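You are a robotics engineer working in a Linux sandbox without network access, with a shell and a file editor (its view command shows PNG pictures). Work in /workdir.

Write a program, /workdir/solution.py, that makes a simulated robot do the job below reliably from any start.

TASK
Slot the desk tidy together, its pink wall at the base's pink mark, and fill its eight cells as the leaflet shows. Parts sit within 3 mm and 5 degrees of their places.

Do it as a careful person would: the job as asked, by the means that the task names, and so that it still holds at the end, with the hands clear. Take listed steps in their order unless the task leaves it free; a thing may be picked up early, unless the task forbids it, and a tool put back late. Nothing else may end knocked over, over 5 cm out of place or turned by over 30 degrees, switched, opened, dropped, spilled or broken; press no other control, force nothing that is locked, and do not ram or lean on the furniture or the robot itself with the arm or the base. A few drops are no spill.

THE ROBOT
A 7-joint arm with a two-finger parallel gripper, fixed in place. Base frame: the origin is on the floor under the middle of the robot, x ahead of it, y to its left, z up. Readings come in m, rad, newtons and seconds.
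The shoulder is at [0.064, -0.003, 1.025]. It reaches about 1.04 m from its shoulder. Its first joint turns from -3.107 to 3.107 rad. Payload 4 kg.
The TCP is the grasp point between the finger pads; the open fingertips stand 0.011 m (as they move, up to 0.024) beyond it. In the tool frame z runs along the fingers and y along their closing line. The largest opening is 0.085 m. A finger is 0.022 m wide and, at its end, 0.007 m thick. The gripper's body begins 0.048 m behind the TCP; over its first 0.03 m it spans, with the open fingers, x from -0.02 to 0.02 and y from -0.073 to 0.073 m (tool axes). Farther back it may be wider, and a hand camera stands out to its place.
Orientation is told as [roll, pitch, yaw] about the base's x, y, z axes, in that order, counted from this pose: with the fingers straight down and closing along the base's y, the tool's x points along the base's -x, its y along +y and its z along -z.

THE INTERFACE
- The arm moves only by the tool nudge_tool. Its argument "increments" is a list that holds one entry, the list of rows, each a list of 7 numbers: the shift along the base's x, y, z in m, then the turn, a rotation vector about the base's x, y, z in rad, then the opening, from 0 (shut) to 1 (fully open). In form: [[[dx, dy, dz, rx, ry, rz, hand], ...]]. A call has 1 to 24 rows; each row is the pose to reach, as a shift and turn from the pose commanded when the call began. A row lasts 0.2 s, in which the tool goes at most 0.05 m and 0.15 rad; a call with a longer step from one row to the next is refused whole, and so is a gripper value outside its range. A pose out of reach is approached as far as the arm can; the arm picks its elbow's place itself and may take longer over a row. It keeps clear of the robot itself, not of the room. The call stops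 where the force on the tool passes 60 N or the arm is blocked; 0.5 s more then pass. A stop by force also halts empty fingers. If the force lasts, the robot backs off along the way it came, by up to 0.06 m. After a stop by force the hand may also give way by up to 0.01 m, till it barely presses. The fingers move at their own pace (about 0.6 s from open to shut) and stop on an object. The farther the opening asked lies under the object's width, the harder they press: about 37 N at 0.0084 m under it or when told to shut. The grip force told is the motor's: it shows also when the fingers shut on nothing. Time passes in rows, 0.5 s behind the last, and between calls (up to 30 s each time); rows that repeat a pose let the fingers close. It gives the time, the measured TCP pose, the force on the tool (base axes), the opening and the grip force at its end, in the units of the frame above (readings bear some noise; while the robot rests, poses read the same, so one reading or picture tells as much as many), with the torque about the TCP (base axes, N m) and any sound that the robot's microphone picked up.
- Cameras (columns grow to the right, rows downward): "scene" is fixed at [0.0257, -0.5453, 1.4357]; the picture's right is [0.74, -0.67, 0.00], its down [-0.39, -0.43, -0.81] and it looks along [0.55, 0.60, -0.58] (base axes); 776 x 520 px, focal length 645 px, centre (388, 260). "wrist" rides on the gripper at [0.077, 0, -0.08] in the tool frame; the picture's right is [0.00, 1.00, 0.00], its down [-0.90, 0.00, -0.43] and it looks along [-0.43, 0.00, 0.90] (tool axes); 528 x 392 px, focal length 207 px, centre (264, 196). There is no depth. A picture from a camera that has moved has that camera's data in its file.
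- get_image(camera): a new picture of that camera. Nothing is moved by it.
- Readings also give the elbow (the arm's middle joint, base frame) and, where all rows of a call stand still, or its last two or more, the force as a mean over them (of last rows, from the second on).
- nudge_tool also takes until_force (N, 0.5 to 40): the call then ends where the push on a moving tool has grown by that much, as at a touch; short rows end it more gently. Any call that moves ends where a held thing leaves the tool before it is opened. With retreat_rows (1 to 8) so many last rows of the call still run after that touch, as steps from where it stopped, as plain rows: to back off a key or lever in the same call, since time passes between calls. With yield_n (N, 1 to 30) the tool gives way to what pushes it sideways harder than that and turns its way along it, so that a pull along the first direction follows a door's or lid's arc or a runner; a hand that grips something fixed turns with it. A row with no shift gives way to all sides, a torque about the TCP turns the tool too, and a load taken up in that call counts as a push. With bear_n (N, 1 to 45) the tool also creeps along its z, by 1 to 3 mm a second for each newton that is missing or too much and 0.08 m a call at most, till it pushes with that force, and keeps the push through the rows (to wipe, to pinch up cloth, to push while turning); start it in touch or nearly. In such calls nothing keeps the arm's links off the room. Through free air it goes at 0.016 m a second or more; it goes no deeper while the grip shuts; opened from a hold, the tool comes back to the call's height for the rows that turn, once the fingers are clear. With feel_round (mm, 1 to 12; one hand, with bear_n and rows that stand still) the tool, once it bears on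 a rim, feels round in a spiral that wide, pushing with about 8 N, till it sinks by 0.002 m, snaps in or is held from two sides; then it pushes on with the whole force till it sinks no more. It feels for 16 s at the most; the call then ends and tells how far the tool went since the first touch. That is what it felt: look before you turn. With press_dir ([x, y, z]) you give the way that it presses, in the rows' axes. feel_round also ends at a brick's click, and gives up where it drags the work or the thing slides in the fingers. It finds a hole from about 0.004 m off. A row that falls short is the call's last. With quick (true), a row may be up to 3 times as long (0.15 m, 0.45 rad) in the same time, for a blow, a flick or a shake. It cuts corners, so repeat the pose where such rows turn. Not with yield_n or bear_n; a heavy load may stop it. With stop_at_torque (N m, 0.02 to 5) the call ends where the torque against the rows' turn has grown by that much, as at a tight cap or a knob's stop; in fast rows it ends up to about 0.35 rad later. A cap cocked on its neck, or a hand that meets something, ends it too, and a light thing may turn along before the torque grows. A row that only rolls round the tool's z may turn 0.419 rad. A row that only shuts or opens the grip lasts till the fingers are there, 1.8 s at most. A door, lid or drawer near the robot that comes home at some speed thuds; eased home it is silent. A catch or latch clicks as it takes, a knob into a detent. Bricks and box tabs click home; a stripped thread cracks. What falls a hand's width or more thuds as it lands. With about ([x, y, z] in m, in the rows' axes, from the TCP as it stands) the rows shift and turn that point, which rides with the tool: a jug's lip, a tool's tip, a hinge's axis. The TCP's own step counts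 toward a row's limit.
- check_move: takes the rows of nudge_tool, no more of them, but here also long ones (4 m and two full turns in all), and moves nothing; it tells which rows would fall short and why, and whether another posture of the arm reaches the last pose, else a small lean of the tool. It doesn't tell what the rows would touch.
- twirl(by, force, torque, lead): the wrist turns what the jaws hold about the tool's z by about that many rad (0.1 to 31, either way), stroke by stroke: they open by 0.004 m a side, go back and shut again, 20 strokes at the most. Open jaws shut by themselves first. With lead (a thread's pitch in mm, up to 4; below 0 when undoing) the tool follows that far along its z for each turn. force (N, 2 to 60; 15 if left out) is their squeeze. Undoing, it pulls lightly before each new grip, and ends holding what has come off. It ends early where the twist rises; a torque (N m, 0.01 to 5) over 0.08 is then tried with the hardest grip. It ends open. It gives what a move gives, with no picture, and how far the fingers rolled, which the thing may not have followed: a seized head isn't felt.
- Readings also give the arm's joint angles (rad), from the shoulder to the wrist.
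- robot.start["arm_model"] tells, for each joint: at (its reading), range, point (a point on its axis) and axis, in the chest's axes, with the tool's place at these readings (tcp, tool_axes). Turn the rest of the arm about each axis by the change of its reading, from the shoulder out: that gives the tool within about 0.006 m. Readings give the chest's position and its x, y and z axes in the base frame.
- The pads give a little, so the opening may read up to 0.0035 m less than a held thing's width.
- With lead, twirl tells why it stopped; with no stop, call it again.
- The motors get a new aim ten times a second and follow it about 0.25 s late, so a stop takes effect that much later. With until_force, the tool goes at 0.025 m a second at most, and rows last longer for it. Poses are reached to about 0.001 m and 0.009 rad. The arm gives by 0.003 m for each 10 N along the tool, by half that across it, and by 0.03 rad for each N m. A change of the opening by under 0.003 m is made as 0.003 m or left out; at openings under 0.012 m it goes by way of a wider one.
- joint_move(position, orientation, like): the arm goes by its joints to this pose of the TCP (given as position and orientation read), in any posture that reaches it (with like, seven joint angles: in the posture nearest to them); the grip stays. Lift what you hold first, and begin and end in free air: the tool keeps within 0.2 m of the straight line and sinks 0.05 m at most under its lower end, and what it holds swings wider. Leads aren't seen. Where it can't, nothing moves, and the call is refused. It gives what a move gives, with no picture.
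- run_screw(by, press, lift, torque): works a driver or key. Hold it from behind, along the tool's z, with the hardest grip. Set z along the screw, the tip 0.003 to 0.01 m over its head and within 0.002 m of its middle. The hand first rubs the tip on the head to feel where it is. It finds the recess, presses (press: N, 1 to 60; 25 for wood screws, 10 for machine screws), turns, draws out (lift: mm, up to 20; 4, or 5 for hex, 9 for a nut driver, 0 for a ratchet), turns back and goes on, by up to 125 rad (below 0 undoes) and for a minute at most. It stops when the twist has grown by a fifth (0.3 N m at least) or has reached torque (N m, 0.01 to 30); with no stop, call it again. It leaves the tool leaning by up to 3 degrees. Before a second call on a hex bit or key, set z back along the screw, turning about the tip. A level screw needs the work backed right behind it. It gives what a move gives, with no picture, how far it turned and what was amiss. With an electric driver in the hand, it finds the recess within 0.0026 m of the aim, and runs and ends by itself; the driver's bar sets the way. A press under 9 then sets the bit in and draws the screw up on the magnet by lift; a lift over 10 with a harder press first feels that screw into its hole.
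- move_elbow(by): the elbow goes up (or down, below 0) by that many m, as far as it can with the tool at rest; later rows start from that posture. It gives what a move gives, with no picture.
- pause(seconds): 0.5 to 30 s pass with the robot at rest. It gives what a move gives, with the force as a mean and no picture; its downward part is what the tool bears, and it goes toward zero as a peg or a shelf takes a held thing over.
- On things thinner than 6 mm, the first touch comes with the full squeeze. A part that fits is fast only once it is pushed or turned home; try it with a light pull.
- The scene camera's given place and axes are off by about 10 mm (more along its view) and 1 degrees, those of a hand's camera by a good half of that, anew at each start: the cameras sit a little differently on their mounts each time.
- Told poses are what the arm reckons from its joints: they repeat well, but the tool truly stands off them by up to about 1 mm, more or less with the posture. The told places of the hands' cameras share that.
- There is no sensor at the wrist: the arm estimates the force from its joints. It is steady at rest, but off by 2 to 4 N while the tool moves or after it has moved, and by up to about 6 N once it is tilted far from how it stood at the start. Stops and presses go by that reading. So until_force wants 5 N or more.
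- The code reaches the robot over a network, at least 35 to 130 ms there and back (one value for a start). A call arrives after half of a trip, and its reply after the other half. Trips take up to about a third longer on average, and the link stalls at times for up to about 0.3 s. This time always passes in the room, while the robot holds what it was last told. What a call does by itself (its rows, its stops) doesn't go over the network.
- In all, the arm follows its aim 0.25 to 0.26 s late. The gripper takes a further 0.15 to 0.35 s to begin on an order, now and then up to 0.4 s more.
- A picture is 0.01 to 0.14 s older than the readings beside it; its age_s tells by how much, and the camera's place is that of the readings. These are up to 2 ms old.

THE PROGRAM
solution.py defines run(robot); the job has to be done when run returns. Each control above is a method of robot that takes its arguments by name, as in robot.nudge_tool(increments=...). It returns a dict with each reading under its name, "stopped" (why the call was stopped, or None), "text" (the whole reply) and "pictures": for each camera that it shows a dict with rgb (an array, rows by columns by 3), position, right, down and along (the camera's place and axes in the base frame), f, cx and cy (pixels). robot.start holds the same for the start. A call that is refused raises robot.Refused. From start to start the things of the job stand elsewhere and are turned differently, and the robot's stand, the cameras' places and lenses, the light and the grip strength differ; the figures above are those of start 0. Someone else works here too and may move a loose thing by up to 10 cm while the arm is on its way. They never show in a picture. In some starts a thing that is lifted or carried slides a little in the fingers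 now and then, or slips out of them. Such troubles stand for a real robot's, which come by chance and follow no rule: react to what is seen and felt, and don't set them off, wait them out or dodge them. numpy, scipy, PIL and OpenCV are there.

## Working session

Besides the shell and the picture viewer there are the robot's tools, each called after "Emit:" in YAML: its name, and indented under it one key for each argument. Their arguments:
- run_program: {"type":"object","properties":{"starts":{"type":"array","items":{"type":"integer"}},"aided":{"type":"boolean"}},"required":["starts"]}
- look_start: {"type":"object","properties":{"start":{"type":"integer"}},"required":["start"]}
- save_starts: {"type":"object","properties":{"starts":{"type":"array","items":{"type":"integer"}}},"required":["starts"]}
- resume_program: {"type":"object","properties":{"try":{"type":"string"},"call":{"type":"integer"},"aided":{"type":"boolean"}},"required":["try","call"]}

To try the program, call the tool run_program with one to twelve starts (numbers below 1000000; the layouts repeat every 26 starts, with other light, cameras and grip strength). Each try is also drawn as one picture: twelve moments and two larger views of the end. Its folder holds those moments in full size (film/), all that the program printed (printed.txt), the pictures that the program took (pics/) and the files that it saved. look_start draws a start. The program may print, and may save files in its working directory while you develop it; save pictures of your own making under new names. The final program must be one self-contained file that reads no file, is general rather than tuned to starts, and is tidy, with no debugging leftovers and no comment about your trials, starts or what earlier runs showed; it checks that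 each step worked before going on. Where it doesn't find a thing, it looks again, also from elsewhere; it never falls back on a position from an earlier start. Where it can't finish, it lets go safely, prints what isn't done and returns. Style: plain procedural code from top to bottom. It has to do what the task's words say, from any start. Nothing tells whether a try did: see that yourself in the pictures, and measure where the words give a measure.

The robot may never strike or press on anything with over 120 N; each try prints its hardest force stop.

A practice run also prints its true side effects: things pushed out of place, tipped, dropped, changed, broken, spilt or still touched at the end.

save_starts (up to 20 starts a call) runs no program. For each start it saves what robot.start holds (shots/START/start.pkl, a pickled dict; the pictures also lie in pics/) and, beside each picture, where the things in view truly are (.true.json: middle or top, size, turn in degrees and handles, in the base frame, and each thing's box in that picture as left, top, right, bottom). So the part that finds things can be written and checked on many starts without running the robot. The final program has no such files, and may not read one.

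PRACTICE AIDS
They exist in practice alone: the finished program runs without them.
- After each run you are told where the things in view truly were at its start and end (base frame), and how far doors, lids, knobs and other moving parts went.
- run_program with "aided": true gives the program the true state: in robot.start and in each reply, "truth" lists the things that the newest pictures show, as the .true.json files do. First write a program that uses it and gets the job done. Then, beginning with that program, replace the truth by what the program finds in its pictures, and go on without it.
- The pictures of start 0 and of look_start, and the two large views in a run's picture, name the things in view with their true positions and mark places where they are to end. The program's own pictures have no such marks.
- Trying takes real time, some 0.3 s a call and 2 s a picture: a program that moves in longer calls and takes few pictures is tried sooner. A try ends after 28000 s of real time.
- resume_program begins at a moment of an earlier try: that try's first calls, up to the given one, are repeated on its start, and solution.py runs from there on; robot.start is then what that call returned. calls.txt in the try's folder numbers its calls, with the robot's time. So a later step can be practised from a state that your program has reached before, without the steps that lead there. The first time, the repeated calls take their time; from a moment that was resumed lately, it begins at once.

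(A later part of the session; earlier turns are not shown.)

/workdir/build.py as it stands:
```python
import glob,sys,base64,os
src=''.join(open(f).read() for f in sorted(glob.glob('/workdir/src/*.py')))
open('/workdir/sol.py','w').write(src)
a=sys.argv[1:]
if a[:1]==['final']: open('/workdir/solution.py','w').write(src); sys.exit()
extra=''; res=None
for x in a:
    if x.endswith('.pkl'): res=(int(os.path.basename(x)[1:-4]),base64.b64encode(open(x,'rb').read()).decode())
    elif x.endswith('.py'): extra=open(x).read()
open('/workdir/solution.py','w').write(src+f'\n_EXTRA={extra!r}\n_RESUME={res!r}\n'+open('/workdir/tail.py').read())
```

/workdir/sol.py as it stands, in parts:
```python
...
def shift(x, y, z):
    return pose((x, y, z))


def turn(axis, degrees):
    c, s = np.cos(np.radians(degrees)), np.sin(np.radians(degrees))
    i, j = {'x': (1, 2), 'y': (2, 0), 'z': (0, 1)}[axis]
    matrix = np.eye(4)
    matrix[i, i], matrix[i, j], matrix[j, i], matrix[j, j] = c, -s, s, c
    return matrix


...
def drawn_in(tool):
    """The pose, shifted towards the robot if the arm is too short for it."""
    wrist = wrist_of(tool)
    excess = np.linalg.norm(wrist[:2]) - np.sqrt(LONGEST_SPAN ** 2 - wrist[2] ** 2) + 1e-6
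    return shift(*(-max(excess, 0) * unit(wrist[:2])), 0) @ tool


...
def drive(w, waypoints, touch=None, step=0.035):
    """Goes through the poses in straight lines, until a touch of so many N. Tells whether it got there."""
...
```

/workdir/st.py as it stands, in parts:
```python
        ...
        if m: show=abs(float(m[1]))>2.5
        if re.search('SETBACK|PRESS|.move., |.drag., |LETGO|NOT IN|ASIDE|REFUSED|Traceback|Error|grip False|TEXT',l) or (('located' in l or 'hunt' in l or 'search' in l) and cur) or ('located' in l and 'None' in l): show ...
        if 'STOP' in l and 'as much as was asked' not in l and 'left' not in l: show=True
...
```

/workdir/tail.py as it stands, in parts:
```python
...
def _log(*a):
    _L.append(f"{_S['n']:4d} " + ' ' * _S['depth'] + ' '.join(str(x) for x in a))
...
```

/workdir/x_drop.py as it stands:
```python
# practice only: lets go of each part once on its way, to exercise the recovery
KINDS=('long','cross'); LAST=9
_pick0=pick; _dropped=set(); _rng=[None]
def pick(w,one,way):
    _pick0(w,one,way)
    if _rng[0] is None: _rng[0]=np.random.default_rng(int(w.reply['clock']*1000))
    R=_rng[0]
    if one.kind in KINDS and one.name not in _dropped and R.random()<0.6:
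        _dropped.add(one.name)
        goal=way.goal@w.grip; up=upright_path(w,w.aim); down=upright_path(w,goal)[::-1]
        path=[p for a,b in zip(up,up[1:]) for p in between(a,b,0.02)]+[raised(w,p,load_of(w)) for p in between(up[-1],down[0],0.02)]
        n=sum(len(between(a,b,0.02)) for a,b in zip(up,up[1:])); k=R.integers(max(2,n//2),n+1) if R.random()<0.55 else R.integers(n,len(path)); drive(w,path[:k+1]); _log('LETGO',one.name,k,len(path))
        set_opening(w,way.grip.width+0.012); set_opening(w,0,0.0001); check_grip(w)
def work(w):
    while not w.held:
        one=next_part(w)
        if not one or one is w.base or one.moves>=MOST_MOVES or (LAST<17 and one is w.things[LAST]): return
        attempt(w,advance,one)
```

Emit:
run_program:
  starts: [400,401,402,403,404,405]

```text
start 400: the program ran to its end; ended at 883 s after 496 calls; force stops 0; side effects: none; picture: runs/035_start400/film.png
truly, at the start (base frame, m): long pink wall middle [0.66, 0.345, 0.77], turned -90.0 degrees; long yellow wall middle [0.71, 0.345, 0.776], turned -90.0 degrees; long teal wall middle [0.76, 0.345, 0.782], turned -90.0 degrees; white cross wall middle [0.71, -0.125, 0.779], turned -90.0 degrees; white cross wall middle [0.71, -0.175, 0.779], turned -90.0 degrees; white cross wall middle [0.71, -0.225, 0.779], turned -90.0 degrees; white cross wall middle [0.71, -0.275, 0.779], turned -90.0 degrees; white cross wall middle [0.71, -0.325, 0.779], turned -90.0 degrees; green glue bottle middle [0.585, -0.197, 0.803], turned 178.0 degrees; orange crayon box middle [0.498, 0.424, 0.796], turned -153.0 degrees; purple glitter tube middle [0.482, 0.339, 0.796], turned -78.0 degrees; blue chalk box middle [0.614, -0.309, 0.793], turned -164.0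 degrees; red poster paint pot middle [0.599, -0.104, 0.782], turned 77.0 degrees; black clip box middle [0.466, -0.183, 0.781], turned -138.0 degrees; yellow poster paint pot middle [0.621, 0.238, 0.782], turned -4.0 degrees; teal glue stick middle [0.426, 0.244, 0.781], turned 176.0 degrees
truly, at the end (base frame, m): long pink wall middle [0.566, 0.051, 0.776], turned 95.0 degrees; long yellow wall middle [0.614, 0.055, 0.782], turned -85.0 degrees; long teal wall middle [0.662, 0.059, 0.788], turned -85.0 degrees; white cross wall middle [0.614, 0.055, 0.794], turned -85.0 degrees; white cross wall middle [0.606, 0.151, 0.794], turned -85.0 degrees; white cross wall middle [0.623, -0.041, 0.794], turned -85.0 degrees; white cross wall middle [0.61, 0.103, 0.794], turned -85.0 degrees; white cross wall middle [0.619, 0.007, 0.794], turned -85.0 degrees; green glue bottle middle [0.585, -0.197, 0.803], turned 178.0 degrees; orange crayon box middle [0.499, 0.424, 0.796], turned -151.0 degrees; purple glitter tube middle [0.482, 0.339, 0.796], turned -78.0 degrees; blue chalk box middle [0.614, -0.309, 0.793], turned -164.0 degrees; red poster paint pot middle [0.599, -0.104, 0.782], turned 77.0 degrees; black clip box middle [0.465, -0.183, 0.781], turned -138.0 degrees; yellow poster paint pot middle [0.621, 0.238, 0.782], turned -4.0 degrees; teal glue stick middle [0.426, 0.244, 0.781], turned 176.0 degrees
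Setback: the pink wall slipped out of the fingers.
Setback: the tidy is not where it was.
Setback: the pink wall slipped out of the fingers.
Setback: the yellow wall slipped out of the fingers.
Setback: the teal wall slipped out of the fingers.
Setback: the cross wall 1 slipped out of the fingers.
Setback: the cross wall 1 slipped out of the fingers.
Setback: the cross wall 2 slipped out of the fingers.
Setback: the cross wall 3 slipped out of the fingers.
Setback: the cross wall 4 slipped out of the fingers.
Not in place: green bottle, orange box, purple tube, blue box, black box, red pot, yellow pot, teal stick.

start 401: the program ran to its end; ended at 539 s after 304 calls; force stops 0; side effects: none; picture: runs/035_start401/film.png
truly, at the start (base frame, m): long pink wall middle [0.56, 0.395, 0.77], turned -90.0 degrees; long yellow wall middle [0.61, 0.395, 0.776], turned -90.0 degrees; long teal wall middle [0.66, 0.395, 0.782], turned -90.0 degrees; white cross wall middle [0.61, -0.075, 0.779], turned -90.0 degrees; white cross wall middle [0.61, -0.125, 0.779], turned -90.0 degrees; white cross wall middle [0.61, -0.175, 0.779], turned -90.0 degrees; white cross wall middle [0.61, -0.225, 0.779], turned -90.0 degrees; white cross wall middle [0.61, -0.275, 0.779], turned -90.0 degrees; green glue bottle middle [0.498, -0.081, 0.803], turned -31.0 degrees; orange crayon box middle [0.445, 0.407, 0.796], turned -74.0 degrees; purple glitter tube middle [0.343, 0.388, 0.79], turned 180.0 degrees; blue chalk box middle [0.549, -0.375, 0.787], turned -22.0 degrees; red poster paint pot middle [0.381, -0.188, 0.782], turned 131.0 degrees; black clip box middle [0.399, -0.087, 0.782], turned 75.0 degrees; yellow poster paint pot middle [0.464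, 0.274, 0.782], turned -115.0 degrees; teal glue stick middle [0.351, 0.267, 0.781], turned -104.0 degrees
truly, at the end (base frame, m): long pink wall middle [0.485, 0.111, 0.776], turned -90.0 degrees; long yellow wall middle [0.533, 0.111, 0.782], turned -90.0 degrees; long teal wall middle [0.581, 0.111, 0.788], turned -90.0 degrees; white cross wall middle [0.533, 0.111, 0.794], turned -90.0 degrees; white cross wall middle [0.533, 0.207, 0.794], turned -90.0 degrees; white cross wall middle [0.533, 0.015, 0.794], turned -90.0 degrees; white cross wall middle [0.533, 0.159, 0.794], turned -90.0 degrees; white cross wall middle [0.533, 0.063, 0.794], turned -90.0 degrees; green glue bottle middle [0.498, -0.081, 0.803], turned -31.0 degrees; orange crayon box middle [0.445, 0.407, 0.796], turned -74.0 degrees; purple glitter tube middle [0.343, 0.388, 0.79], turned 180.0 degrees; blue chalk box middle [0.549, -0.375, 0.787], turned -22.0 degrees; red poster paint pot middle [0.381, -0.188, 0.782], turned 131.0 degrees; black clip box middle [0.399, -0.087, 0.782], turned 75.0 degrees; yellow poster paint pot middle [0.464, 0.274, 0.782], turned -115.0 degrees; teal glue stick middle [0.351, 0.267, 0.781], turned -104.0 degrees
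Setback: the pink wall slipped out of the fingers.
Setback: the yellow wall slipped out of the fingers.
Setback: the cross wall 3 slipped out of the fingers.
Setback: the cross wall 5 slipped out of the fingers.
Not in place: green bottle, orange box, purple tube, blue box, black box, red pot, yellow pot, teal stick.

start 402: the program ran to its end; ended at 580 s after 334 calls; force stops 0; side effects: none; picture: runs/035_start402/film.png
truly, at the start (base frame, m): long pink wall middle [0.61, 0.345, 0.77], turned -90.0 degrees; long yellow wall middle [0.66, 0.345, 0.776], turned -90.0 degrees; long teal wall middle [0.71, 0.345, 0.782], turned -90.0 degrees; white cross wall middle [0.66, -0.125, 0.779], turned -90.0 degrees; white cross wall middle [0.66, -0.175, 0.779], turned -90.0 degrees; white cross wall middle [0.66, -0.225, 0.779], turned -90.0 degrees; white cross wall middle [0.66, -0.275, 0.779], turned -90.0 degrees; white cross wall middle [0.66, -0.325, 0.779], turned -90.0 degrees; green glue bottle middle [0.391, -0.096, 0.797], turned -25.0 degrees; orange crayon box middle [0.355, 0.258, 0.758], turned -103.0 degrees; purple glitter tube middle [0.427, 0.356, 0.796], turned -95.0 degrees; blue chalk box middle [0.357, -0.319, 0.758], turned -169.0 degrees; red poster paint pot middle [0.442, -0.023, 0.782], turned -87.0 degrees; black clip box middle [0.433, -0.18, 0.782], turned 170.0 degrees; yellow poster paint pot middle [0.534, 0.293, 0.782], turned 21.0 degrees; teal glue stick middle [0.477, 0.219, 0.787], turned -166.0 degrees
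truly, at the end (base frame, m): long pink wall middle [0.535, 0.061, 0.776], turned -90.0 degrees; long yellow wall middle [0.583, 0.061, 0.782], turned -90.0 degrees; long teal wall middle [0.631, 0.061, 0.788], turned -90.0 degrees; white cross wall middle [0.583, 0.061, 0.794], turned -90.0 degrees; white cross wall middle [0.583, 0.157, 0.794], turned -90.0 degrees; white cross wall middle [0.583, -0.035, 0.794], turned -90.0 degrees; white cross wall middle [0.583, 0.109, 0.794], turned -90.0 degrees; white cross wall middle [0.583, 0.013, 0.794], turned -90.0 degrees; green glue bottle middle [0.391, -0.096, 0.797], turned -25.0 degrees; orange crayon box middle [0.355, 0.258, 0.758], turned -103.0 degrees; purple glitter tube middle [0.427, 0.356, 0.796], turned -95.0 degrees; blue chalk box middle [0.357, -0.319, 0.758], turned -169.0 degrees; red poster paint pot middle [0.442, -0.023, 0.782], turned -87.0 degrees; black clip box middle [0.433, -0.18, 0.782], turned 170.0 degrees; yellow poster paint pot middle [0.534, 0.293, 0.782], turned 21.0 degrees; teal glue stick middle [0.477, 0.219, 0.787], turned -166.0 degrees
Setback: the pink wall slipped out of the fingers.
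Setback: the teal wall slipped out of the fingers.
Setback: the cross wall 1 slipped out of the fingers.
Setback: the cross wall 2 slipped out of the fingers.
Setback: the cross wall 4 slipped out of the fingers.
Not in place: green bottle, orange box, purple tube, blue box, black box, red pot, yellow pot, teal stick.

start 403: the program ran to its end; ended at 608 s after 333 calls; force stops 0; side effects: none; picture: runs/035_start403/film.png
truly, at the start (base frame, m): long pink wall middle [0.61, 0.395, 0.77], turned -90.0 degrees; long yellow wall middle [0.66, 0.395, 0.776], turned -90.0 degrees; long teal wall middle [0.71, 0.395, 0.782], turned -90.0 degrees; white cross wall middle [0.66, -0.075, 0.779], turned -90.0 degrees; white cross wall middle [0.66, -0.125, 0.779], turned -90.0 degrees; white cross wall middle [0.66, -0.175, 0.779], turned -90.0 degrees; white cross wall middle [0.66, -0.225, 0.779], turned -90.0 degrees; white cross wall middle [0.66, -0.275, 0.779], turned -90.0 degrees; green glue bottle middle [0.529, -0.206, 0.803], turned 36.0 degrees; orange crayon box middle [0.484, 0.313, 0.796], turned 85.0 degrees; purple glitter tube middle [0.369, 0.402, 0.758], turned 88.0 degrees; blue chalk box middle [0.439, -0.243, 0.793], turned 32.0 degrees; red poster paint pot middle [0.562, -0.075, 0.782], turned 117.0 degrees; black clip box middle [0.439, -0.093, 0.782], turned 171.0 degrees; yellow poster paint pot middle [0.553, 0.269, 0.782], turned -54.0 degrees; teal glue stick middle [0.371, 0.307, 0.781], turned 15.0 degrees
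truly, at the end (base frame, m): long pink wall middle [0.535, 0.11, 0.776], turned -90.0 degrees; long yellow wall middle [0.583, 0.11, 0.782], turned -90.0 degrees; long teal wall middle [0.631, 0.11, 0.788], turned -90.0 degrees; white cross wall middle [0.583, 0.11, 0.794], turned -90.0 degrees; white cross wall middle [0.583, 0.206, 0.794], turned -90.0 degrees; white cross wall middle [0.583, 0.014, 0.794], turned -90.0 degrees; white cross wall middle [0.583, 0.158, 0.794], turned -90.0 degrees; white cross wall middle [0.583, 0.062, 0.794], turned -90.0 degrees; green glue bottle middle [0.529, -0.206, 0.803], turned 36.0 degrees; orange crayon box middle [0.484, 0.313, 0.796], turned 85.0 degrees; purple glitter tube middle [0.369, 0.402, 0.758], turned 88.0 degrees; blue chalk box middle [0.439, -0.243, 0.793], turned 32.0 degrees; red poster paint pot middle [0.562, -0.075, 0.782], turned 117.0 degrees; black clip box middle [0.439, -0.093, 0.782], turned 171.0 degrees; yellow poster paint pot middle [0.553, 0.269, 0.782], turned -54.0 degrees; teal glue stick middle [0.371, 0.307, 0.781], turned 15.0 degrees
Setback: the yellow wall slipped out of the fingers.
Setback: the teal wall slipped out of the fingers.
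Setback: the cross wall 2 slipped out of the fingers.
Setback: the cross wall 3 slipped out of the fingers.
Not in place: green bottle, orange box, purple tube, blue box, black box, red pot, yellow pot, teal stick.

start 404: the program ran to its end; ended at 641 s after 364 calls; force stops 0; side effects: none; picture: runs/035_start404/film.png
truly, at the start (base frame, m): long pink wall middle [0.61, 0.345, 0.77], turned -90.0 degrees; long yellow wall middle [0.66, 0.345, 0.776], turned -90.0 degrees; long teal wall middle [0.71, 0.345, 0.782], turned -90.0 degrees; white cross wall middle [0.66, -0.125, 0.779], turned -90.0 degrees; white cross wall middle [0.66, -0.175, 0.779], turned -90.0 degrees; white cross wall middle [0.66, -0.225, 0.779], turned -90.0 degrees; white cross wall middle [0.66, -0.275, 0.779], turned -90.0 degrees; white cross wall middle [0.66, -0.325, 0.779], turned -90.0 degrees; green glue bottle middle [0.4, -0.288, 0.797], turned 180.0 degrees; orange crayon box middle [0.364, 0.26, 0.758], turned -32.0 degrees; purple glitter tube middle [0.441, 0.314, 0.796], turned -20.0 degrees; blue chalk box middle [0.441, -0.355, 0.793], turned 41.0 degrees; red poster paint pot middle [0.395, -0.211, 0.776], turned 19.0 degrees; black clip box middle [0.561, -0.156, 0.782], turned -79.0 degrees; yellow poster paint pot middle [0.489, 0.42, 0.782], turned -81.0 degrees; teal glue stick middle [0.525, 0.279, 0.787], turned 44.0 degrees
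truly, at the end (base frame, m): long pink wall middle [0.531, 0.068, 0.776], turned -88.0 degrees; long yellow wall middle [0.579, 0.07, 0.782], turned -88.0 degrees; long teal wall middle [0.627, 0.072, 0.788], turned -88.0 degrees; white cross wall middle [0.579, 0.07, 0.794], turned -88.0 degrees; white cross wall middle [0.576, 0.166, 0.794], turned -88.0 degrees; white cross wall middle [0.583, -0.026, 0.794], turned -88.0 degrees; white cross wall middle [0.577, 0.118, 0.794], turned -88.0 degrees; white cross wall middle [0.581, 0.022, 0.794], turned -88.0 degrees; green glue bottle middle [0.4, -0.288, 0.797], turned 180.0 degrees; orange crayon box middle [0.364, 0.26, 0.758], turned -32.0 degrees; purple glitter tube middle [0.441, 0.314, 0.796], turned -20.0 degrees; blue chalk box middle [0.441, -0.355, 0.793], turned 41.0 degrees; red poster paint pot middle [0.395, -0.211, 0.776], turned 19.0 degrees; black clip box middle [0.561, -0.156, 0.782], turned -79.0 degrees; yellow poster paint pot middle [0.489, 0.42, 0.782], turned -81.0 degrees; teal glue stick middle [0.525, 0.279, 0.787], turned 44.0 degrees
Setback: the yellow wall slipped out of the fingers.
Setback: the teal wall slipped out of the fingers.
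Setback: the cross wall 2 slipped out of the fingers.
Setback: the cross wall 3 slipped out of the fingers.
Setback: the cross wall 4 slipped out of the fingers.
Setback: the cross wall 5 slipped out of the fingers.
Not in place: green bottle, orange box, purple tube, blue box, black box, red pot, yellow pot, teal stick.

start 405: the program ran to its end; ended at 564 s after 312 calls; force stops 0; side effects: none; picture: runs/035_start405/film.png
truly, at the start (base frame, m): long pink wall middle [0.61, 0.445, 0.77], turned -90.0 degrees; long yellow wall middle [0.66, 0.445, 0.776], turned -90.0 degrees; long teal wall middle [0.71, 0.445, 0.782], turned -90.0 degrees; white cross wall middle [0.66, -0.025, 0.779], turned -90.0 degrees; white cross wall middle [0.66, -0.075, 0.779], turned -90.0 degrees; white cross wall middle [0.66, -0.125, 0.779], turned -90.0 degrees; white cross wall middle [0.66, -0.175, 0.779], turned -90.0 degrees; white cross wall middle [0.66, -0.225, 0.779], turned -90.0 degrees; green glue bottle middle [0.335, 0.041, 0.758], turned -91.0 degrees; orange crayon box middle [0.561, 0.464, 0.796], turned 155.0 degrees; purple glitter tube middle [0.433, 0.505, 0.796], turned -36.0 degrees; blue chalk box middle [0.448, -0.234, 0.793], turned -76.0 degrees; red poster paint pot middle [0.433, -0.158, 0.782], turned 26.0 degrees; black clip box middle [0.454, -0.019, 0.782], turned 43.0 degrees; yellow poster paint pot middle [0.451, 0.389, 0.782], turned -170.0 degrees; teal glue stick middle [0.534, 0.34, 0.787], turned 134.0 degrees
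truly, at the end (base frame, m): long pink wall middle [0.535, 0.16, 0.776], turned 90.0 degrees; long yellow wall middle [0.583, 0.16, 0.782], turned -90.0 degrees; long teal wall middle [0.631, 0.159, 0.788], turned -90.0 degrees; white cross wall middle [0.584, 0.159, 0.794], turned -90.0 degrees; white cross wall middle [0.584, 0.255, 0.794], turned -90.0 degrees; white cross wall middle [0.584, 0.064, 0.794], turned -90.0 degrees; white cross wall middle [0.584, 0.208, 0.794], turned -90.0 degrees; white cross wall middle [0.583, 0.111, 0.794], turned -90.0 degrees; green glue bottle middle [0.335, 0.041, 0.758], turned -91.0 degrees; orange crayon box middle [0.561, 0.464, 0.796], turned 155.0 degrees; purple glitter tube middle [0.433, 0.505, 0.796], turned -36.0 degrees; blue chalk box middle [0.448, -0.234, 0.793], turned -76.0 degrees; red poster paint pot middle [0.433, -0.158, 0.782], turned 26.0 degrees; black clip box middle [0.454, -0.019, 0.782], turned 43.0 degrees; yellow poster paint pot middle [0.451, 0.389, 0.782], turned -170.0 degrees; teal glue stick middle [0.453, 0.311, 0.787], turned 127.0 degrees
Setback: the pink wall slipped out of the fingers.
Setback: the cross wall 5 slipped out of the fingers.
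Not in place: green bottle, orange box, purple tube, blue box, black box, red pot, yellow pot, teal stick.
```

```bash
cd /workdir && sed -i "s/|.move., |.drag., /|.carry., |.push., /" st.py && python st.py 035 | grep -vE "search|hunt|slipped|LETGO" | cut -c1-170
```

```text
## runs/035_start400
pink wall |  48 located pink wall [670.8 196.6 771.7]
pink wall |  48 pick pink wall at [682.7 194.1 762.1] grip [24. -0. 50.4] lean 0 spin 83 open 0.029 ('carry', [486.0, 50.0, 755.0], 0) handtilt 6
pink wall |  57 grip False 0.0112 40.7
pink wall |  61 held 0.4 [ 0.3 0. -4.2 -0. 0.2 0. ]
pink wall |  74 held 0.24 [ 1.5 0. -0.3 -0. -0. -0. ]
pink wall |  74 SETBACK the tidy is not where it was
pink wall |  77 refind [-18.4 -2.9 -0. 4.8]
pink wall |  77 ASIDE
pink wall |  93 located pink wall [565.3 259.7 749.7]
pink wall |  93 pick pink wall at [552.3 268.2 749.7] grip [-44. 20.2 20. ] lean 90 spin 57 open 0.056 ('carry', [675.0, 379.0, 778.0], 106) handtilt 0
pink wall |  116 located pink wall [660.9 378.8 771.6]
pink wall |  116 pick pink wall at [676.4 378.7 771.6] grip [24. 0. 50.4] lean 0 spin 90 open 0.029 ('carry', [570.0, 358.0, 755.0], 0) handtilt 40
pink wall |  125 grip False 0.0088 40.6
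pink wall |  129 held 0.53 [ 0.3 0. -4.1 -0. 0.5 0. ]
yellow wall |  179 located yellow wall [679.6 267.6 776.3]
teal wall |  225 located teal wall [751.4 334. 795.3]
cross wall 1 |  271 located cross wall 1 [614.5 21.2 847.6]
cross wall 1 |  276 loose cross wall 1 0.59 [ 3.7 -0. 6.7 -0. -8.8 0.2]
cross wall 1 |  292 located cross wall 1 [617.1 -15. 816.6]
cross wall 1 |  292 pick cross wall 1 at [615.4 18.5 816.5] grip [20.8 0. 67.9] lean 14 spin -6 open 0.029 ('carry', [542.0, 274.0, 746.0], 0) handtilt 45
cross wall 1 |  301 grip False 0.0128 41.1
cross wall 2 |  355 located cross wall 2 [ 709.4 -174.4 779.7]
cross wall 3 |  401 located cross wall 3 [ 701.4 -208. 779.6]
cross wall 4 |  447 located cross wall 4 [ 710.2 -274.8 779.7]
   end  496 refind [ 0.1 -0.8 0. 0. ]
## runs/035_start401
pink wall |  48 located pink wall [559.5 394.9 770.8]
yellow wall |  94 located yellow wall [559.3 208.4 785.1]
cross wall 3 |  209 located cross wall 3 [560.8 -53.9 779.9]
cross wall 5 |  278 located cross wall 5 [ 606. -255.8 779.7]
   end  304 refind [-0.1 0.4 0. 0. ]
## runs/035_start402
pink wall |  46 located pink wall [610.2 346.4 770.1]
teal wall |  115 located teal wall [669. 195.4 787.7]
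cross wall 1 |  161 located cross wall 1 [576.6 -10.2 845.2]
cross wall 1 |  166 loose cross wall 1 0.58 [-1.1 0.4 6.2 0.2 -6.5 0.4]
cross wall 1 |  184 PRESS cross wall 1
cross wall 2 |  216 located cross wall 2 [602.6 -8.9 852.6]
cross wall 4 |  285 located cross wall 4 [ 661.1 -274.6 778.9]
cross wall 5 |  317 held 0.83 [-0.3 0. -2.9 -0. 0.7 -0. ]
cross wall 5 |  331 misfit cross wall 5 2.86 [ 0.1 0.4 14.3 -0.2 0.2 0. ]
   end  334 refind [0.4 0.5 0. 0.1]
## runs/035_start403
yellow wall |  71 located yellow wall [609.2 208.7 784.8]
yellow wall |  80 held 0.37 [ 0.1 -0. -2.6 -0. 2.8 -0. ]
teal wall |  117 located teal wall [711.1 400. 782.4]
cross wall 2 |  187 located cross wall 2 [582.3 206. 795.4]
cross wall 3 |  221 located cross wall 3 [ 608.6 -134.2 762.4]
cross wall 3 |  221 pick cross wall 3 at [ 598. -102.5 760.6] grip [24. 16.5 28.9] lean 90 spin 12 open 0.076 ('carry', [655.0, 388.0, 783.0], 106) handtil
cross wall 3 |  244 located cross wall 3 [655.4 355.8 772.3]
cross wall 3 |  244 pick cross wall 3 at [655.5 389.3 772.4] grip [-2.5 0. 62.1] lean 14 spin -14 open 0.029 ('carry', [514.0, 442.0, 746.0], 0) handtilt 4
cross wall 3 |  253 grip False 0.0132 39.0
   end  333 refind [ 0.1 0.1 0. -0.1]
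## runs/035_start404
yellow wall |  71 located yellow wall [659.3 346. 776.3]
teal wall |  117 located teal wall [710.2 344.3 782.5]
cross wall 2 |  186 located cross wall 2 [ 659.9 -175.1 780.1]
cross wall 3 |  233 located cross wall 3 [ 659.7 -224.9 779.8]
cross wall 4 |  279 located cross wall 4 [616.3 -64.8 779.5]
cross wall 4 |  279 pick cross wall 4 at [616.2 -64.8 746. ] grip [40.2 0. 72.8] lean 14 spin 2 open 0.027 ('carry', [486.0, -202.0, 746.0], 0) handtilt 24
cross wall 5 |  338 located cross wall 5 [ 631.9 -208.8 779.5]
   end  364 refind [ 0.2 -0.1 0. -0.1]
## runs/035_start405
pink wall |  48 located pink wall [604.2 331.7 768.8]
pink wall |  48 pick teal stick at [534.9 339.7 744.7] grip [ 0. 0. 73.5] lean 0 spin 37 open 0.053 ('carry', [458.0, 302.0, 746.0], 0) handtilt 0
pink wall |  61 pick pink wall at [588.9 329.2 768.8] grip [44. 20.2 20. ] lean 90 spin -81 open 0.056 ('carry', [627.0, 445.0, 771.0], 90) handtilt 2
pink wall |  85 located pink wall [612.1 445.2 770.8]
pink wall |  85 pick pink wall at [627.6 445.2 770.9] grip [44. -0. 50.4] lean 0 spin 90 open 0.029 ('carry', [710.0, 162.0, 755.0], 0) handtilt 40
pink wall |  88 LOWCOVER cross wall 1 0.31 322
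pink wall |  94 grip False 0.0097 34.0
pink wall |  98 held 0.37 [-0.8 -0. -5.7 0. -0.5 0. ]
cross wall 5 |  286 located cross wall 5 [ 642.9 -150.6 779.8]
   end  312 refind [ 0. 0. 0. -0.2]
```

```bash
cd /workdir && awk '$1>=34 && $1<=93' runs/035_start400/log.txt | cut -c1-190
```

```text
  35  grip True 0.0 32.8
  35  SETBACK the pink wall slipped out of the fingers
  35 RECOVER
  38   tidy 0.65 [-0.  -0.1 -0.  -0.1]
  38   tidy 0.65 [ 0.6  0.   0.  -0.1]
  38   tidy 0.22 [ 0. -0.  0.  0.]
  38   tidy 0.1 [-0.  0.  0. -0.]
  38   tidy 0.0 [ 0.  0.  0. -0.]
  38  refind [-0.  -0.1 -0.  -0.1]
  38 == ADVANCE pink wall t 84.6 cpu 22
  38  SURVEY pink wall
  48   tidy 0.67 [0.4 0.1 0.  0.2]
  48    search pink wall [0.3, 0.22, 0.22, 0.03, 0.0, 0.0]
  48    hunt pink wall [0.78, 0.78, 0.78, 0.78]
  48   located pink wall [670.8 196.6 771.7] 
  48  misfit pink wall 53.43 [136.4 -84.2  -4.7 -50.9   8.5  -4.4] 
  48 == ADVANCE pink wall t 101.0 cpu 28
  48  pick pink wall at [682.7 194.1 762.1] grip [24.  -0.  50.4] lean 0 spin 83 open 0.029 ('carry', [486.0, 50.0, 755.0], 0) handtilt 6
  51   loose pink wall 0.82 [ 0.2 -0.1 -0.  -0.1  0.  -0. ] 
  51   LOWCOVER yellow wall 0.49 2141
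  53   loose pink wall 0.84 [-0.1 -0.2 -0.4  0.5 -0.1  0.1] 
  53   LOWCOVER yellow wall 0.41 4528
  54  drive True touch 9 miss [-0.1  0.4  0.1] [ 0.  -0.   0.1] F [-0.1 -0.6 -0.6] w 0.0292
  57  grip False 0.0112 40.7
  58  drive True touch 20 miss [-0.3  0.1  0.1] [ 0.  -0.   0.1] F [-0.9 -0.2 -1.1] w 0.006
  59  grip True 0.006 39.0
  61  held 0.4 [ 0.3  0.  -4.2 -0.   0.2  0. ] 
  64   STOP stopped in row 21: the force on the tool changed by as much as was asked; the commanded pose now lies on the row's line, as far along as the tool got
  64  drive False touch 7 miss [ 0.7 -0.   8.6] [-0.2  0.1  0. ] F [-1.5  0.   0.1] w 0.006
  65 == ADVANCE pink wall t 139.1 cpu 30
  65  pick pink wall at [486.   50.  754.9] grip [ 0.   0.  37.5] lean 0 spin 90 open 0.026 seat handtilt 0
  68   loose pink wall 0.79 [-0.1 -1.   0.1  0.   0.  -0. ] 
  70   loose pink wall 0.89 [0.2 0.1 0.4 0.  0.  0. ] 
  71  drive True touch 9 miss [-0.4 -0.2 -0.3] [ 0.1 -0.2 -0. ] F [-0.7 -1.  -0.1] w 0.026
  72  grip True 0.006 39.7
  74   held 0.24 [ 1.5  0.  -0.3 -0.  -0.  -0. ] 
  74   tidy 0.06 [ 0.  0.  0. -0.]
  74   SETBACK the tidy is not where it was
  74 RECOVER
  77   tidy 0.13 [ 0. -0.  0.  0.]
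  77   tidy 0.73 [-1.4  1.3 -0.  -1.2]
  77   tidy 0.0 [0. 0. 0. 0.]
  77   tidy 0.0 [ 0. -0.  0. -0.]
  77   tidy 0.18 [-0.  0.  0.  0.]
  77  refind [-18.4  -2.9  -0.    4.8]
  77  ASIDE
  80    STOP stopped in row 5: the force on the tool changed by as much as was asked; the commanded pose now lies on the row's line, as far along as the tool got
  80    SETBACK the pink wall slipped out of the fingers
  80 RECOVER
  81  drive True touch None miss [-0.4  0.1  1.9] [-0.   0.1  0. ] F [ 0.2 -0.9  0. ] w 0.0
  83   tidy 0.8 [-0.1  0.4 -0.  -0.1]
  83   tidy 0.8 [ 0.3 -0.4 -0.  -0.1]
  83   tidy 0.37 [ 0.  0.  0. -0.]
  83   tidy 0.18 [ 0.  0.  0. -0.]
  83   tidy 0.0 [0. 0. 0. 0.]
  83  refind [-0.1  0.5 -0.  -0.1]
  83 == ADVANCE pink wall t 170.8 cpu 32
  83  SURVEY pink wall
  93   tidy 0.8 [ 0.  -0.2  0.   0.1]
  93    search pink wall [0.2, 0.2, 0.08, 0.05, 0.02, 0.0]
  93    hunt pink wall [0.67, 0.67, 0.67, 0.27]
  93   located pink wall [565.3 259.7 749.7] 
  93  misfit pink wall 69.03 [206.  -14.4 -26.7  86.6 -29.7 -29.7] 
  93 == ADVANCE pink wall t 187.1 cpu 39
  93  pick pink wall at [552.3 268.2 749.7] grip [-44.   20.2  20. ] lean 90 spin 57 open 0.056 ('carry', [675.0, 379.0, 778.0], 106) handtilt 0
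```

```bash
cd /workdir && python - <<'E'
s=open('x_drop.py').read()
s=s.replace("_log('LETGO',one.name,k,len(path))","_log('LETGO',one.name,k,len(path)); drive(w,[drawn_in(shift(0,0,0.01)@w.aim@turn('x',R.choice([-1,1])*R.uniform(4,14))@turn('y',R.uniform(-8,8)))])")
s=s.replace("one.name not in _dropped and R.random()<0.6","R.random()<(0.5 if one.name not in _dropped else 0.08)")
open('x_drop.py','w').write(s)
E
python build.py x_drop.py
```

```text
(no output)
```

Emit:
run_program:
  starts: [406,408,409,410,411,412]

```text
start 406: the program ran to its end; ended at 829 s after 397 calls; force stops 0; side effects: none; picture: runs/036_start406/film.png
truly, at the start (base frame, m): long pink wall middle [0.61, 0.395, 0.77], turned -90.0 degrees; long yellow wall middle [0.66, 0.395, 0.776], turned -90.0 degrees; long teal wall middle [0.71, 0.395, 0.782], turned -90.0 degrees; white cross wall middle [0.66, -0.075, 0.779], turned -90.0 degrees; white cross wall middle [0.66, -0.125, 0.779], turned -90.0 degrees; white cross wall middle [0.66, -0.175, 0.779], turned -90.0 degrees; white cross wall middle [0.66, -0.225, 0.779], turned -90.0 degrees; white cross wall middle [0.66, -0.275, 0.779], turned -90.0 degrees; green glue bottle middle [0.436, 0.001, 0.803], turned -21.0 degrees; orange crayon box middle [0.379, 0.395, 0.79], turned 81.0 degrees; purple glitter tube middle [0.486, 0.423, 0.796], turned 92.0 degrees; blue chalk box middle [0.438, -0.277, 0.793], turned -108.0 degrees; red poster paint pot middle [0.456, -0.164, 0.782], turned 32.0 degrees; black clip box middle [0.4, -0.087, 0.779], turned -15.0 degrees; yellow poster paint pot middle [0.506, 0.316, 0.782], turned 27.0 degrees; teal glue stick middle [0.374, 0.291, 0.781], turned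 5.0 degrees
truly, at the end (base frame, m): long pink wall middle [0.535, 0.11, 0.776], turned -90.0 degrees; long yellow wall middle [0.583, 0.11, 0.782], turned -90.0 degrees; long teal wall middle [0.778, 0.048, 0.748], turned -87.0 degrees; white cross wall middle [0.66, -0.075, 0.779], turned -90.0 degrees; white cross wall middle [0.66, -0.125, 0.779], turned -90.0 degrees; white cross wall middle [0.66, -0.175, 0.779], turned -90.0 degrees; white cross wall middle [0.66, -0.225, 0.779], turned -90.0 degrees; white cross wall middle [0.66, -0.275, 0.779], turned -90.0 degrees; green glue bottle middle [0.436, 0.001, 0.803], turned -21.0 degrees; orange crayon box middle [0.379, 0.395, 0.79], turned 81.0 degrees; purple glitter tube middle [0.486, 0.423, 0.796], turned 92.0 degrees; blue chalk box middle [0.438, -0.277, 0.793], turned -108.0 degrees; red poster paint pot middle [0.456, -0.164, 0.782], turned 32.0 degrees; black clip box middle [0.4, -0.087, 0.779], turned -15.0 degrees; yellow poster paint pot middle [0.506, 0.316, 0.782], turned 27.0 degrees; teal glue stick middle [0.374, 0.291, 0.781], turned 5.0 degrees
Setback: the yellow wall slipped out of the fingers.
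Setback: the teal wall slipped out of the fingers.
Setback: the fingers did not get hold of the teal wall.
Setback: the fingers did not get hold of the teal wall.
Setback: the teal wall slipped out of the fingers.
Setback: the fingers did not get hold of the teal wall.
Setback: the teal wall slipped out of the fingers.
Setback: there is no room to take the teal wall.
Setback: there is no room to take the teal wall.
Setback: there is no room to take the teal wall.
Setback: there is no room to take the teal wall.
Not in place: teal wall, cross wall 1, cross wall 2, cross wall 3, cross wall 4, cross wall 5, green bottle, orange box, purple tube, blue box, black box, red pot, yellow pot, teal stick.

start 408: the program ran to its end; ended at 537 s after 301 calls; force stops 0; side effects: none; picture: runs/036_start408/film.png
truly, at the start (base frame, m): long pink wall middle [0.56, 0.395, 0.77], turned -90.0 degrees; long yellow wall middle [0.61, 0.395, 0.776], turned -90.0 degrees; long teal wall middle [0.66, 0.395, 0.782], turned -90.0 degrees; white cross wall middle [0.61, -0.075, 0.779], turned -90.0 degrees; white cross wall middle [0.61, -0.125, 0.779], turned -90.0 degrees; white cross wall middle [0.61, -0.175, 0.779], turned -90.0 degrees; white cross wall middle [0.61, -0.225, 0.779], turned -90.0 degrees; white cross wall middle [0.61, -0.275, 0.779], turned -90.0 degrees; green glue bottle middle [0.445, -0.096, 0.803], turned -111.0 degrees; orange crayon box middle [0.501, 0.416, 0.796], turned 9.0 degrees; purple glitter tube middle [0.315, 0.474, 0.758], turned 91.0 degrees; blue chalk box middle [0.535, -0.369, 0.787], turned -120.0 degrees; red poster paint pot middle [0.347, -0.239, 0.776], turned -6.0 degrees; black clip box middle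 [0.383, -0.007, 0.782], turned 177.0 degrees; yellow poster paint pot middle [0.382, 0.341, 0.782], turned -50.0 degrees; teal glue stick middle [0.509, 0.298, 0.787], turned 89.0 degrees
truly, at the end (base frame, m): long pink wall middle [0.484, 0.11, 0.776], turned -90.0 degrees; long yellow wall middle [0.532, 0.11, 0.782], turned -90.0 degrees; long teal wall middle [0.58, 0.111, 0.788], turned -89.0 degrees; white cross wall middle [0.532, 0.11, 0.794], turned -90.0 degrees; white cross wall middle [0.531, 0.206, 0.794], turned -90.0 degrees; white cross wall middle [0.533, 0.014, 0.794], turned -90.0 degrees; white cross wall middle [0.532, 0.158, 0.794], turned -90.0 degrees; white cross wall middle [0.532, 0.063, 0.794], turned -90.0 degrees; green glue bottle middle [0.445, -0.096, 0.803], turned -111.0 degrees; orange crayon box middle [0.501, 0.416, 0.796], turned 9.0 degrees; purple glitter tube middle [0.315, 0.474, 0.758], turned 91.0 degrees; blue chalk box middle [0.535, -0.369, 0.787], turned -120.0 degrees; red poster paint pot middle [0.347, -0.239, 0.776], turned -6.0 degrees; black clip box middle [0.383, -0.007, 0.782], turned 177.0 degrees; yellow poster paint pot middle [0.382, 0.341, 0.782], turned -50.0 degrees; teal glue stick middle [0.509, 0.298, 0.787], turned 89.0 degrees
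Setback: the teal wall slipped out of the fingers.
Setback: the cross wall 3 slipped out of the fingers.
Setback: the cross wall 4 slipped out of the fingers.
Not in place: green bottle, orange box, purple tube, blue box, black box, red pot, yellow pot, teal stick.

start 409: the program ran to its end; ended at 610 s after 332 calls; force stops 0; side effects: none; picture: runs/036_start409/film.png
truly, at the start (base frame, m): long pink wall middle [0.66, 0.345, 0.77], turned -90.0 degrees; long yellow wall middle [0.71, 0.345, 0.776], turned -90.0 degrees; long teal wall middle [0.76, 0.345, 0.782], turned -90.0 degrees; white cross wall middle [0.71, -0.125, 0.779], turned -90.0 degrees; white cross wall middle [0.71, -0.175, 0.779], turned -90.0 degrees; white cross wall middle [0.71, -0.225, 0.779], turned -90.0 degrees; white cross wall middle [0.71, -0.275, 0.779], turned -90.0 degrees; white cross wall middle [0.71, -0.325, 0.779], turned -90.0 degrees; green glue bottle middle [0.524, -0.249, 0.803], turned -4.0 degrees; orange crayon box middle [0.438, 0.326, 0.79], turned -37.0 degrees; purple glitter tube middle [0.609, 0.317, 0.796], turned -40.0 degrees; blue chalk box middle [0.615, -0.422, 0.787], turned 13.0 degrees; red poster paint pot middle [0.457, -0.132, 0.776], turned -59.0 degrees; black clip box middle [0.588, -0.271, 0.782], turned 151.0 degrees; yellow poster paint pot middle [0.411, 0.428, 0.758], turned -90.0 degrees; teal glue stick middle [0.555, 0.224, 0.787], turned 77.0 degrees
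truly, at the end (base frame, m): long pink wall middle [0.584, 0.059, 0.776], turned -90.0 degrees; long yellow wall middle [0.632, 0.059, 0.782], turned 90.0 degrees; long teal wall middle [0.68, 0.059, 0.788], turned 90.0 degrees; white cross wall middle [0.632, 0.059, 0.794], turned -90.0 degrees; white cross wall middle [0.632, 0.155, 0.794], turned -90.0 degrees; white cross wall middle [0.632, -0.037, 0.794], turned -90.0 degrees; white cross wall middle [0.632, 0.107, 0.794], turned -90.0 degrees; white cross wall middle [0.631, 0.011, 0.794], turned -90.0 degrees; green glue bottle middle [0.524, -0.249, 0.803], turned -4.0 degrees; orange crayon box middle [0.438, 0.326, 0.79], turned -37.0 degrees; purple glitter tube middle [0.516, 0.385, 0.796], turned -43.0 degrees; blue chalk box middle [0.615, -0.422, 0.787], turned 13.0 degrees; red poster paint pot middle [0.457, -0.132, 0.776], turned -59.0 degrees; black clip box middle [0.588, -0.271, 0.782], turned 151.0 degrees; yellow poster paint pot middle [0.411, 0.428, 0.758], turned -90.0 degrees; teal glue stick middle [0.555, 0.224, 0.787], turned 77.0 degrees
Setback: the yellow wall slipped out of the fingers.
Setback: the cross wall 5 slipped out of the fingers.
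Not in place: green bottle, orange box, purple tube, blue box, black box, red pot, yellow pot, teal stick.

start 410: the program ran to its end; ended at 975 s after 398 calls; force stops 0; side effects: none; picture: runs/036_start410/film.png
truly, at the start (base frame, m): long pink wall middle [0.56, 0.295, 0.77], turned -90.0 degrees; long yellow wall middle [0.61, 0.295, 0.776], turned -90.0 degrees; long teal wall middle [0.66, 0.295, 0.782], turned -90.0 degrees; white cross wall middle [0.61, -0.175, 0.779], turned -90.0 degrees; white cross wall middle [0.61, -0.225, 0.779], turned -90.0 degrees; white cross wall middle [0.61, -0.275, 0.779], turned -90.0 degrees; white cross wall middle [0.61, -0.325, 0.779], turned -90.0 degrees; white cross wall middle [0.61, -0.375, 0.779], turned -90.0 degrees; green glue bottle middle [0.386, -0.155, 0.803], turned 14.0 degrees; orange crayon box middle [0.523, 0.178, 0.796], turned -176.0 degrees; purple glitter tube middle [0.341, 0.223, 0.79], turned -62.0 degrees; blue chalk box middle [0.405, -0.464, 0.787], turned -167.0 degrees; red poster paint pot middle [0.341, -0.09, 0.776], turned 45.0 degrees; black clip box middle [0.421, -0.273, 0.782], turned -169.0 degrees; yellow poster paint pot middle [0.517, 0.324, 0.782], turned -159.0 degrees; teal glue stick middle [0.381, 0.359, 0.787], turned 71.0 degrees
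truly, at the end (base frame, m): long pink wall middle [0.487, 0.01, 0.776], turned 90.0 degrees; long yellow wall middle [0.718, 0.072, 0.747], turned -87.0 degrees; long teal wall middle [0.66, 0.295, 0.782], turned -90.0 degrees; white cross wall middle [0.61, -0.175, 0.779], turned -90.0 degrees; white cross wall middle [0.609, -0.225, 0.779], turned -90.0 degrees; white cross wall middle [0.609, -0.275, 0.779], turned -90.0 degrees; white cross wall middle [0.609, -0.325, 0.779], turned -90.0 degrees; white cross wall middle [0.609, -0.375, 0.779], turned -90.0 degrees; green glue bottle middle [0.385, -0.155, 0.803], turned 14.0 degrees; orange crayon box middle [0.523, 0.178, 0.796], turned -176.0 degrees; purple glitter tube middle [0.341, 0.223, 0.79], turned -62.0 degrees; blue chalk box middle [0.405, -0.464, 0.787], turned -167.0 degrees; red poster paint pot middle [0.341, -0.09, 0.776], turned 45.0 degrees; black clip box middle [0.42, -0.273, 0.782], turned -169.0 degrees; yellow poster paint pot middle [0.429, 0.274, 0.782], turned -165.0 degrees; teal glue stick middle [0.381, 0.359, 0.787], turned 71.0 degrees
Setback: the pink wall slipped out of the fingers.
Setback: the yellow wall slipped out of the fingers.
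Setback: the pink wall slipped out of the fingers.
Setback: there is no room to take the yellow wall.
Setback: the yellow wall is not where it was.
Setback: there is no room to take the yellow wall.
Setback: there is no room to take the yellow wall.
Setback: there is no room to take the yellow wall.
Setback: there is no room to take the yellow wall.
Setback: there is no room to take the yellow wall.
Setback: there is no room to take the yellow wall.
Setback: there is no room to take the yellow wall.
Setback: there is no room to take the yellow wall.
Setback: there is no room to take the yellow wall.
Setback: there is no room to take the yellow wall.
Setback: there is no room to take the yellow wall.
Setback: there is no room to take the yellow wall.
Not in place: yellow wall, teal wall, cross wall 1, cross wall 2, cross wall 3, cross wall 4, cross wall 5, green bottle, orange box, purple tube, blue box, black box, red pot, yellow pot, teal stick.

start 411: the program ran to its end; ended at 1158 s after 602 calls; force stops 0; side effects: none; picture: runs/036_start411/film.png
truly, at the start (base frame, m): long pink wall middle [0.66, 0.345, 0.77], turned -90.0 degrees; long yellow wall middle [0.71, 0.345, 0.776], turned -90.0 degrees; long teal wall middle [0.76, 0.345, 0.782], turned -90.0 degrees; white cross wall middle [0.71, -0.125, 0.779], turned -90.0 degrees; white cross wall middle [0.71, -0.175, 0.779], turned -90.0 degrees; white cross wall middle [0.71, -0.225, 0.779], turned -90.0 degrees; white cross wall middle [0.71, -0.275, 0.779], turned -90.0 degrees; white cross wall middle [0.71, -0.325, 0.779], turned -90.0 degrees; green glue bottle middle [0.392, -0.119, 0.758], turned 93.0 degrees; orange crayon box middle [0.488, 0.297, 0.796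], turned 46.0 degrees; purple glitter tube middle [0.601, 0.422, 0.796], turned -40.0 degrees; blue chalk box middle [0.57, -0.302, 0.793], turned -73.0 degrees; red poster paint pot middle [0.444, -0.25, 0.776], turned 45.0 degrees; black clip box middle [0.594, -0.147, 0.782], turned -92.0 degrees; yellow poster paint pot middle [0.621, 0.274, 0.782], turned 80.0 degrees; teal glue stick middle [0.575, 0.216, 0.787], turned -10.0 degrees
truly, at the end (base frame, m): long pink wall middle [0.585, 0.06, 0.776], turned -90.0 degrees; long yellow wall middle [0.633, 0.06, 0.782], turned -90.0 degrees; long teal wall middle [0.681, 0.06, 0.788], turned 90.0 degrees; white cross wall middle [0.633, 0.06, 0.794], turned -90.0 degrees; white cross wall middle [0.633, 0.156, 0.794], turned -90.0 degrees; white cross wall middle [0.633, -0.036, 0.794], turned -90.0 degrees; white cross wall middle [0.633, 0.108, 0.794], turned -90.0 degrees; white cross wall middle [0.633, 0.012, 0.794], turned -90.0 degrees; green glue bottle middle [0.392, -0.119, 0.758], turned 93.0 degrees; orange crayon box middle [0.488, 0.297, 0.796], turned 46.0 degrees; purple glitter tube middle [0.514, -0.201, 0.796], turned -101.0 degrees; blue chalk box middle [0.57, -0.302, 0.793], turned -73.0 degrees; red poster paint pot middle [0.444, -0.25, 0.776], turned 45.0 degrees; black clip box middle [0.594, -0.147, 0.782], turned -92.0 degrees; yellow poster paint pot middle [0.514, 0.442, 0.782], turned 86.0 degrees; teal glue stick middle [0.575, 0.216, 0.787], turned -10.0 degrees
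Setback: the pink wall slipped out of the fingers.
Setback: the cross wall 2 slipped out of the fingers.
Setback: the cross wall 4 slipped out of the fingers.
Setback: the fingers did not get hold of the cross wall 4.
Setback: the cross wall 4 is not where it was.
Setback: the cross wall 4 slipped out of the fingers.
Setback: the cross wall 4 slipped out of the fingers.
Not in place: green bottle, orange box, purple tube, blue box, black box, red pot, yellow pot, teal stick.

start 412: the program ran to its end; ended at 712 s after 377 calls; force stops 0; side effects: none; picture: runs/036_start412/film.png
truly, at the start (base frame, m): long pink wall middle [0.56, 0.345, 0.77], turned -90.0 degrees; long yellow wall middle [0.61, 0.345, 0.776], turned -90.0 degrees; long teal wall middle [0.66, 0.345, 0.782], turned -90.0 degrees; white cross wall middle [0.61, -0.125, 0.779], turned -90.0 degrees; white cross wall middle [0.61, -0.175, 0.779], turned -90.0 degrees; white cross wall middle [0.61, -0.225, 0.779], turned -90.0 degrees; white cross wall middle [0.61, -0.275, 0.779], turned -90.0 degrees; white cross wall middle [0.61, -0.325, 0.779], turned -90.0 degrees; green glue bottle middle [0.377, -0.06, 0.803], turned 52.0 degrees; orange crayon box middle [0.384, 0.265, 0.796], turned -156.0 degrees; purple glitter tube middle [0.507, 0.291, 0.796], turned -149.0 degrees; blue chalk box middle [0.566, -0.419, 0.787], turned 114.0 degrees; red poster paint pot middle [0.423, -0.145, 0.782], turned 87.0 degrees; black clip box middle [0.507, -0.284, 0.782], turned -117.0 degrees; yellow poster paint pot middle [0.429, 0.425, 0.782], turned 83.0 degrees; teal glue stick middle [0.349, 0.333, 0.781], turned -37.0 degrees
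truly, at the end (base frame, m): long pink wall middle [0.481, 0.059, 0.776], turned -89.0 degrees; long yellow wall middle [0.53, 0.06, 0.782], turned -89.0 degrees; long teal wall middle [0.578, 0.061, 0.788], turned -89.0 degrees; white cross wall middle [0.529, 0.06, 0.794], turned -89.0 degrees; white cross wall middle [0.528, 0.156, 0.794], turned -89.0 degrees; white cross wall middle [0.531, -0.036, 0.794], turned -89.0 degrees; white cross wall middle [0.529, 0.108, 0.794], turned -89.0 degrees; white cross wall middle [0.53, 0.012, 0.794], turned -89.0 degrees; green glue bottle middle [0.377, -0.06, 0.803], turned 52.0 degrees; orange crayon box middle [0.384, 0.265, 0.796], turned -156.0 degrees; purple glitter tube middle [0.507, 0.291, 0.796], turned -149.0 degrees; blue chalk box middle [0.566, -0.419, 0.787], turned 114.0 degrees; red poster paint pot middle [0.423, -0.145, 0.782], turned 87.0 degrees; black clip box middle [0.507, -0.284, 0.782], turned -117.0 degrees; yellow poster paint pot middle [0.429, 0.425, 0.782], turned 83.0 degrees; teal glue stick middle [0.349, 0.333, 0.781], turned -37.0 degrees
Setback: the cross wall 1 slipped out of the fingers.
Setback: the cross wall 3 slipped out of the fingers.
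Setback: the cross wall 3 slipped out of the fingers.
Setback: the cross wall 3 has shifted in the fingers.
Setback: the cross wall 4 slipped out of the fingers.
Not in place: green bottle, orange box, purple tube, blue box, black box, red pot, yellow pot, teal stick.
```

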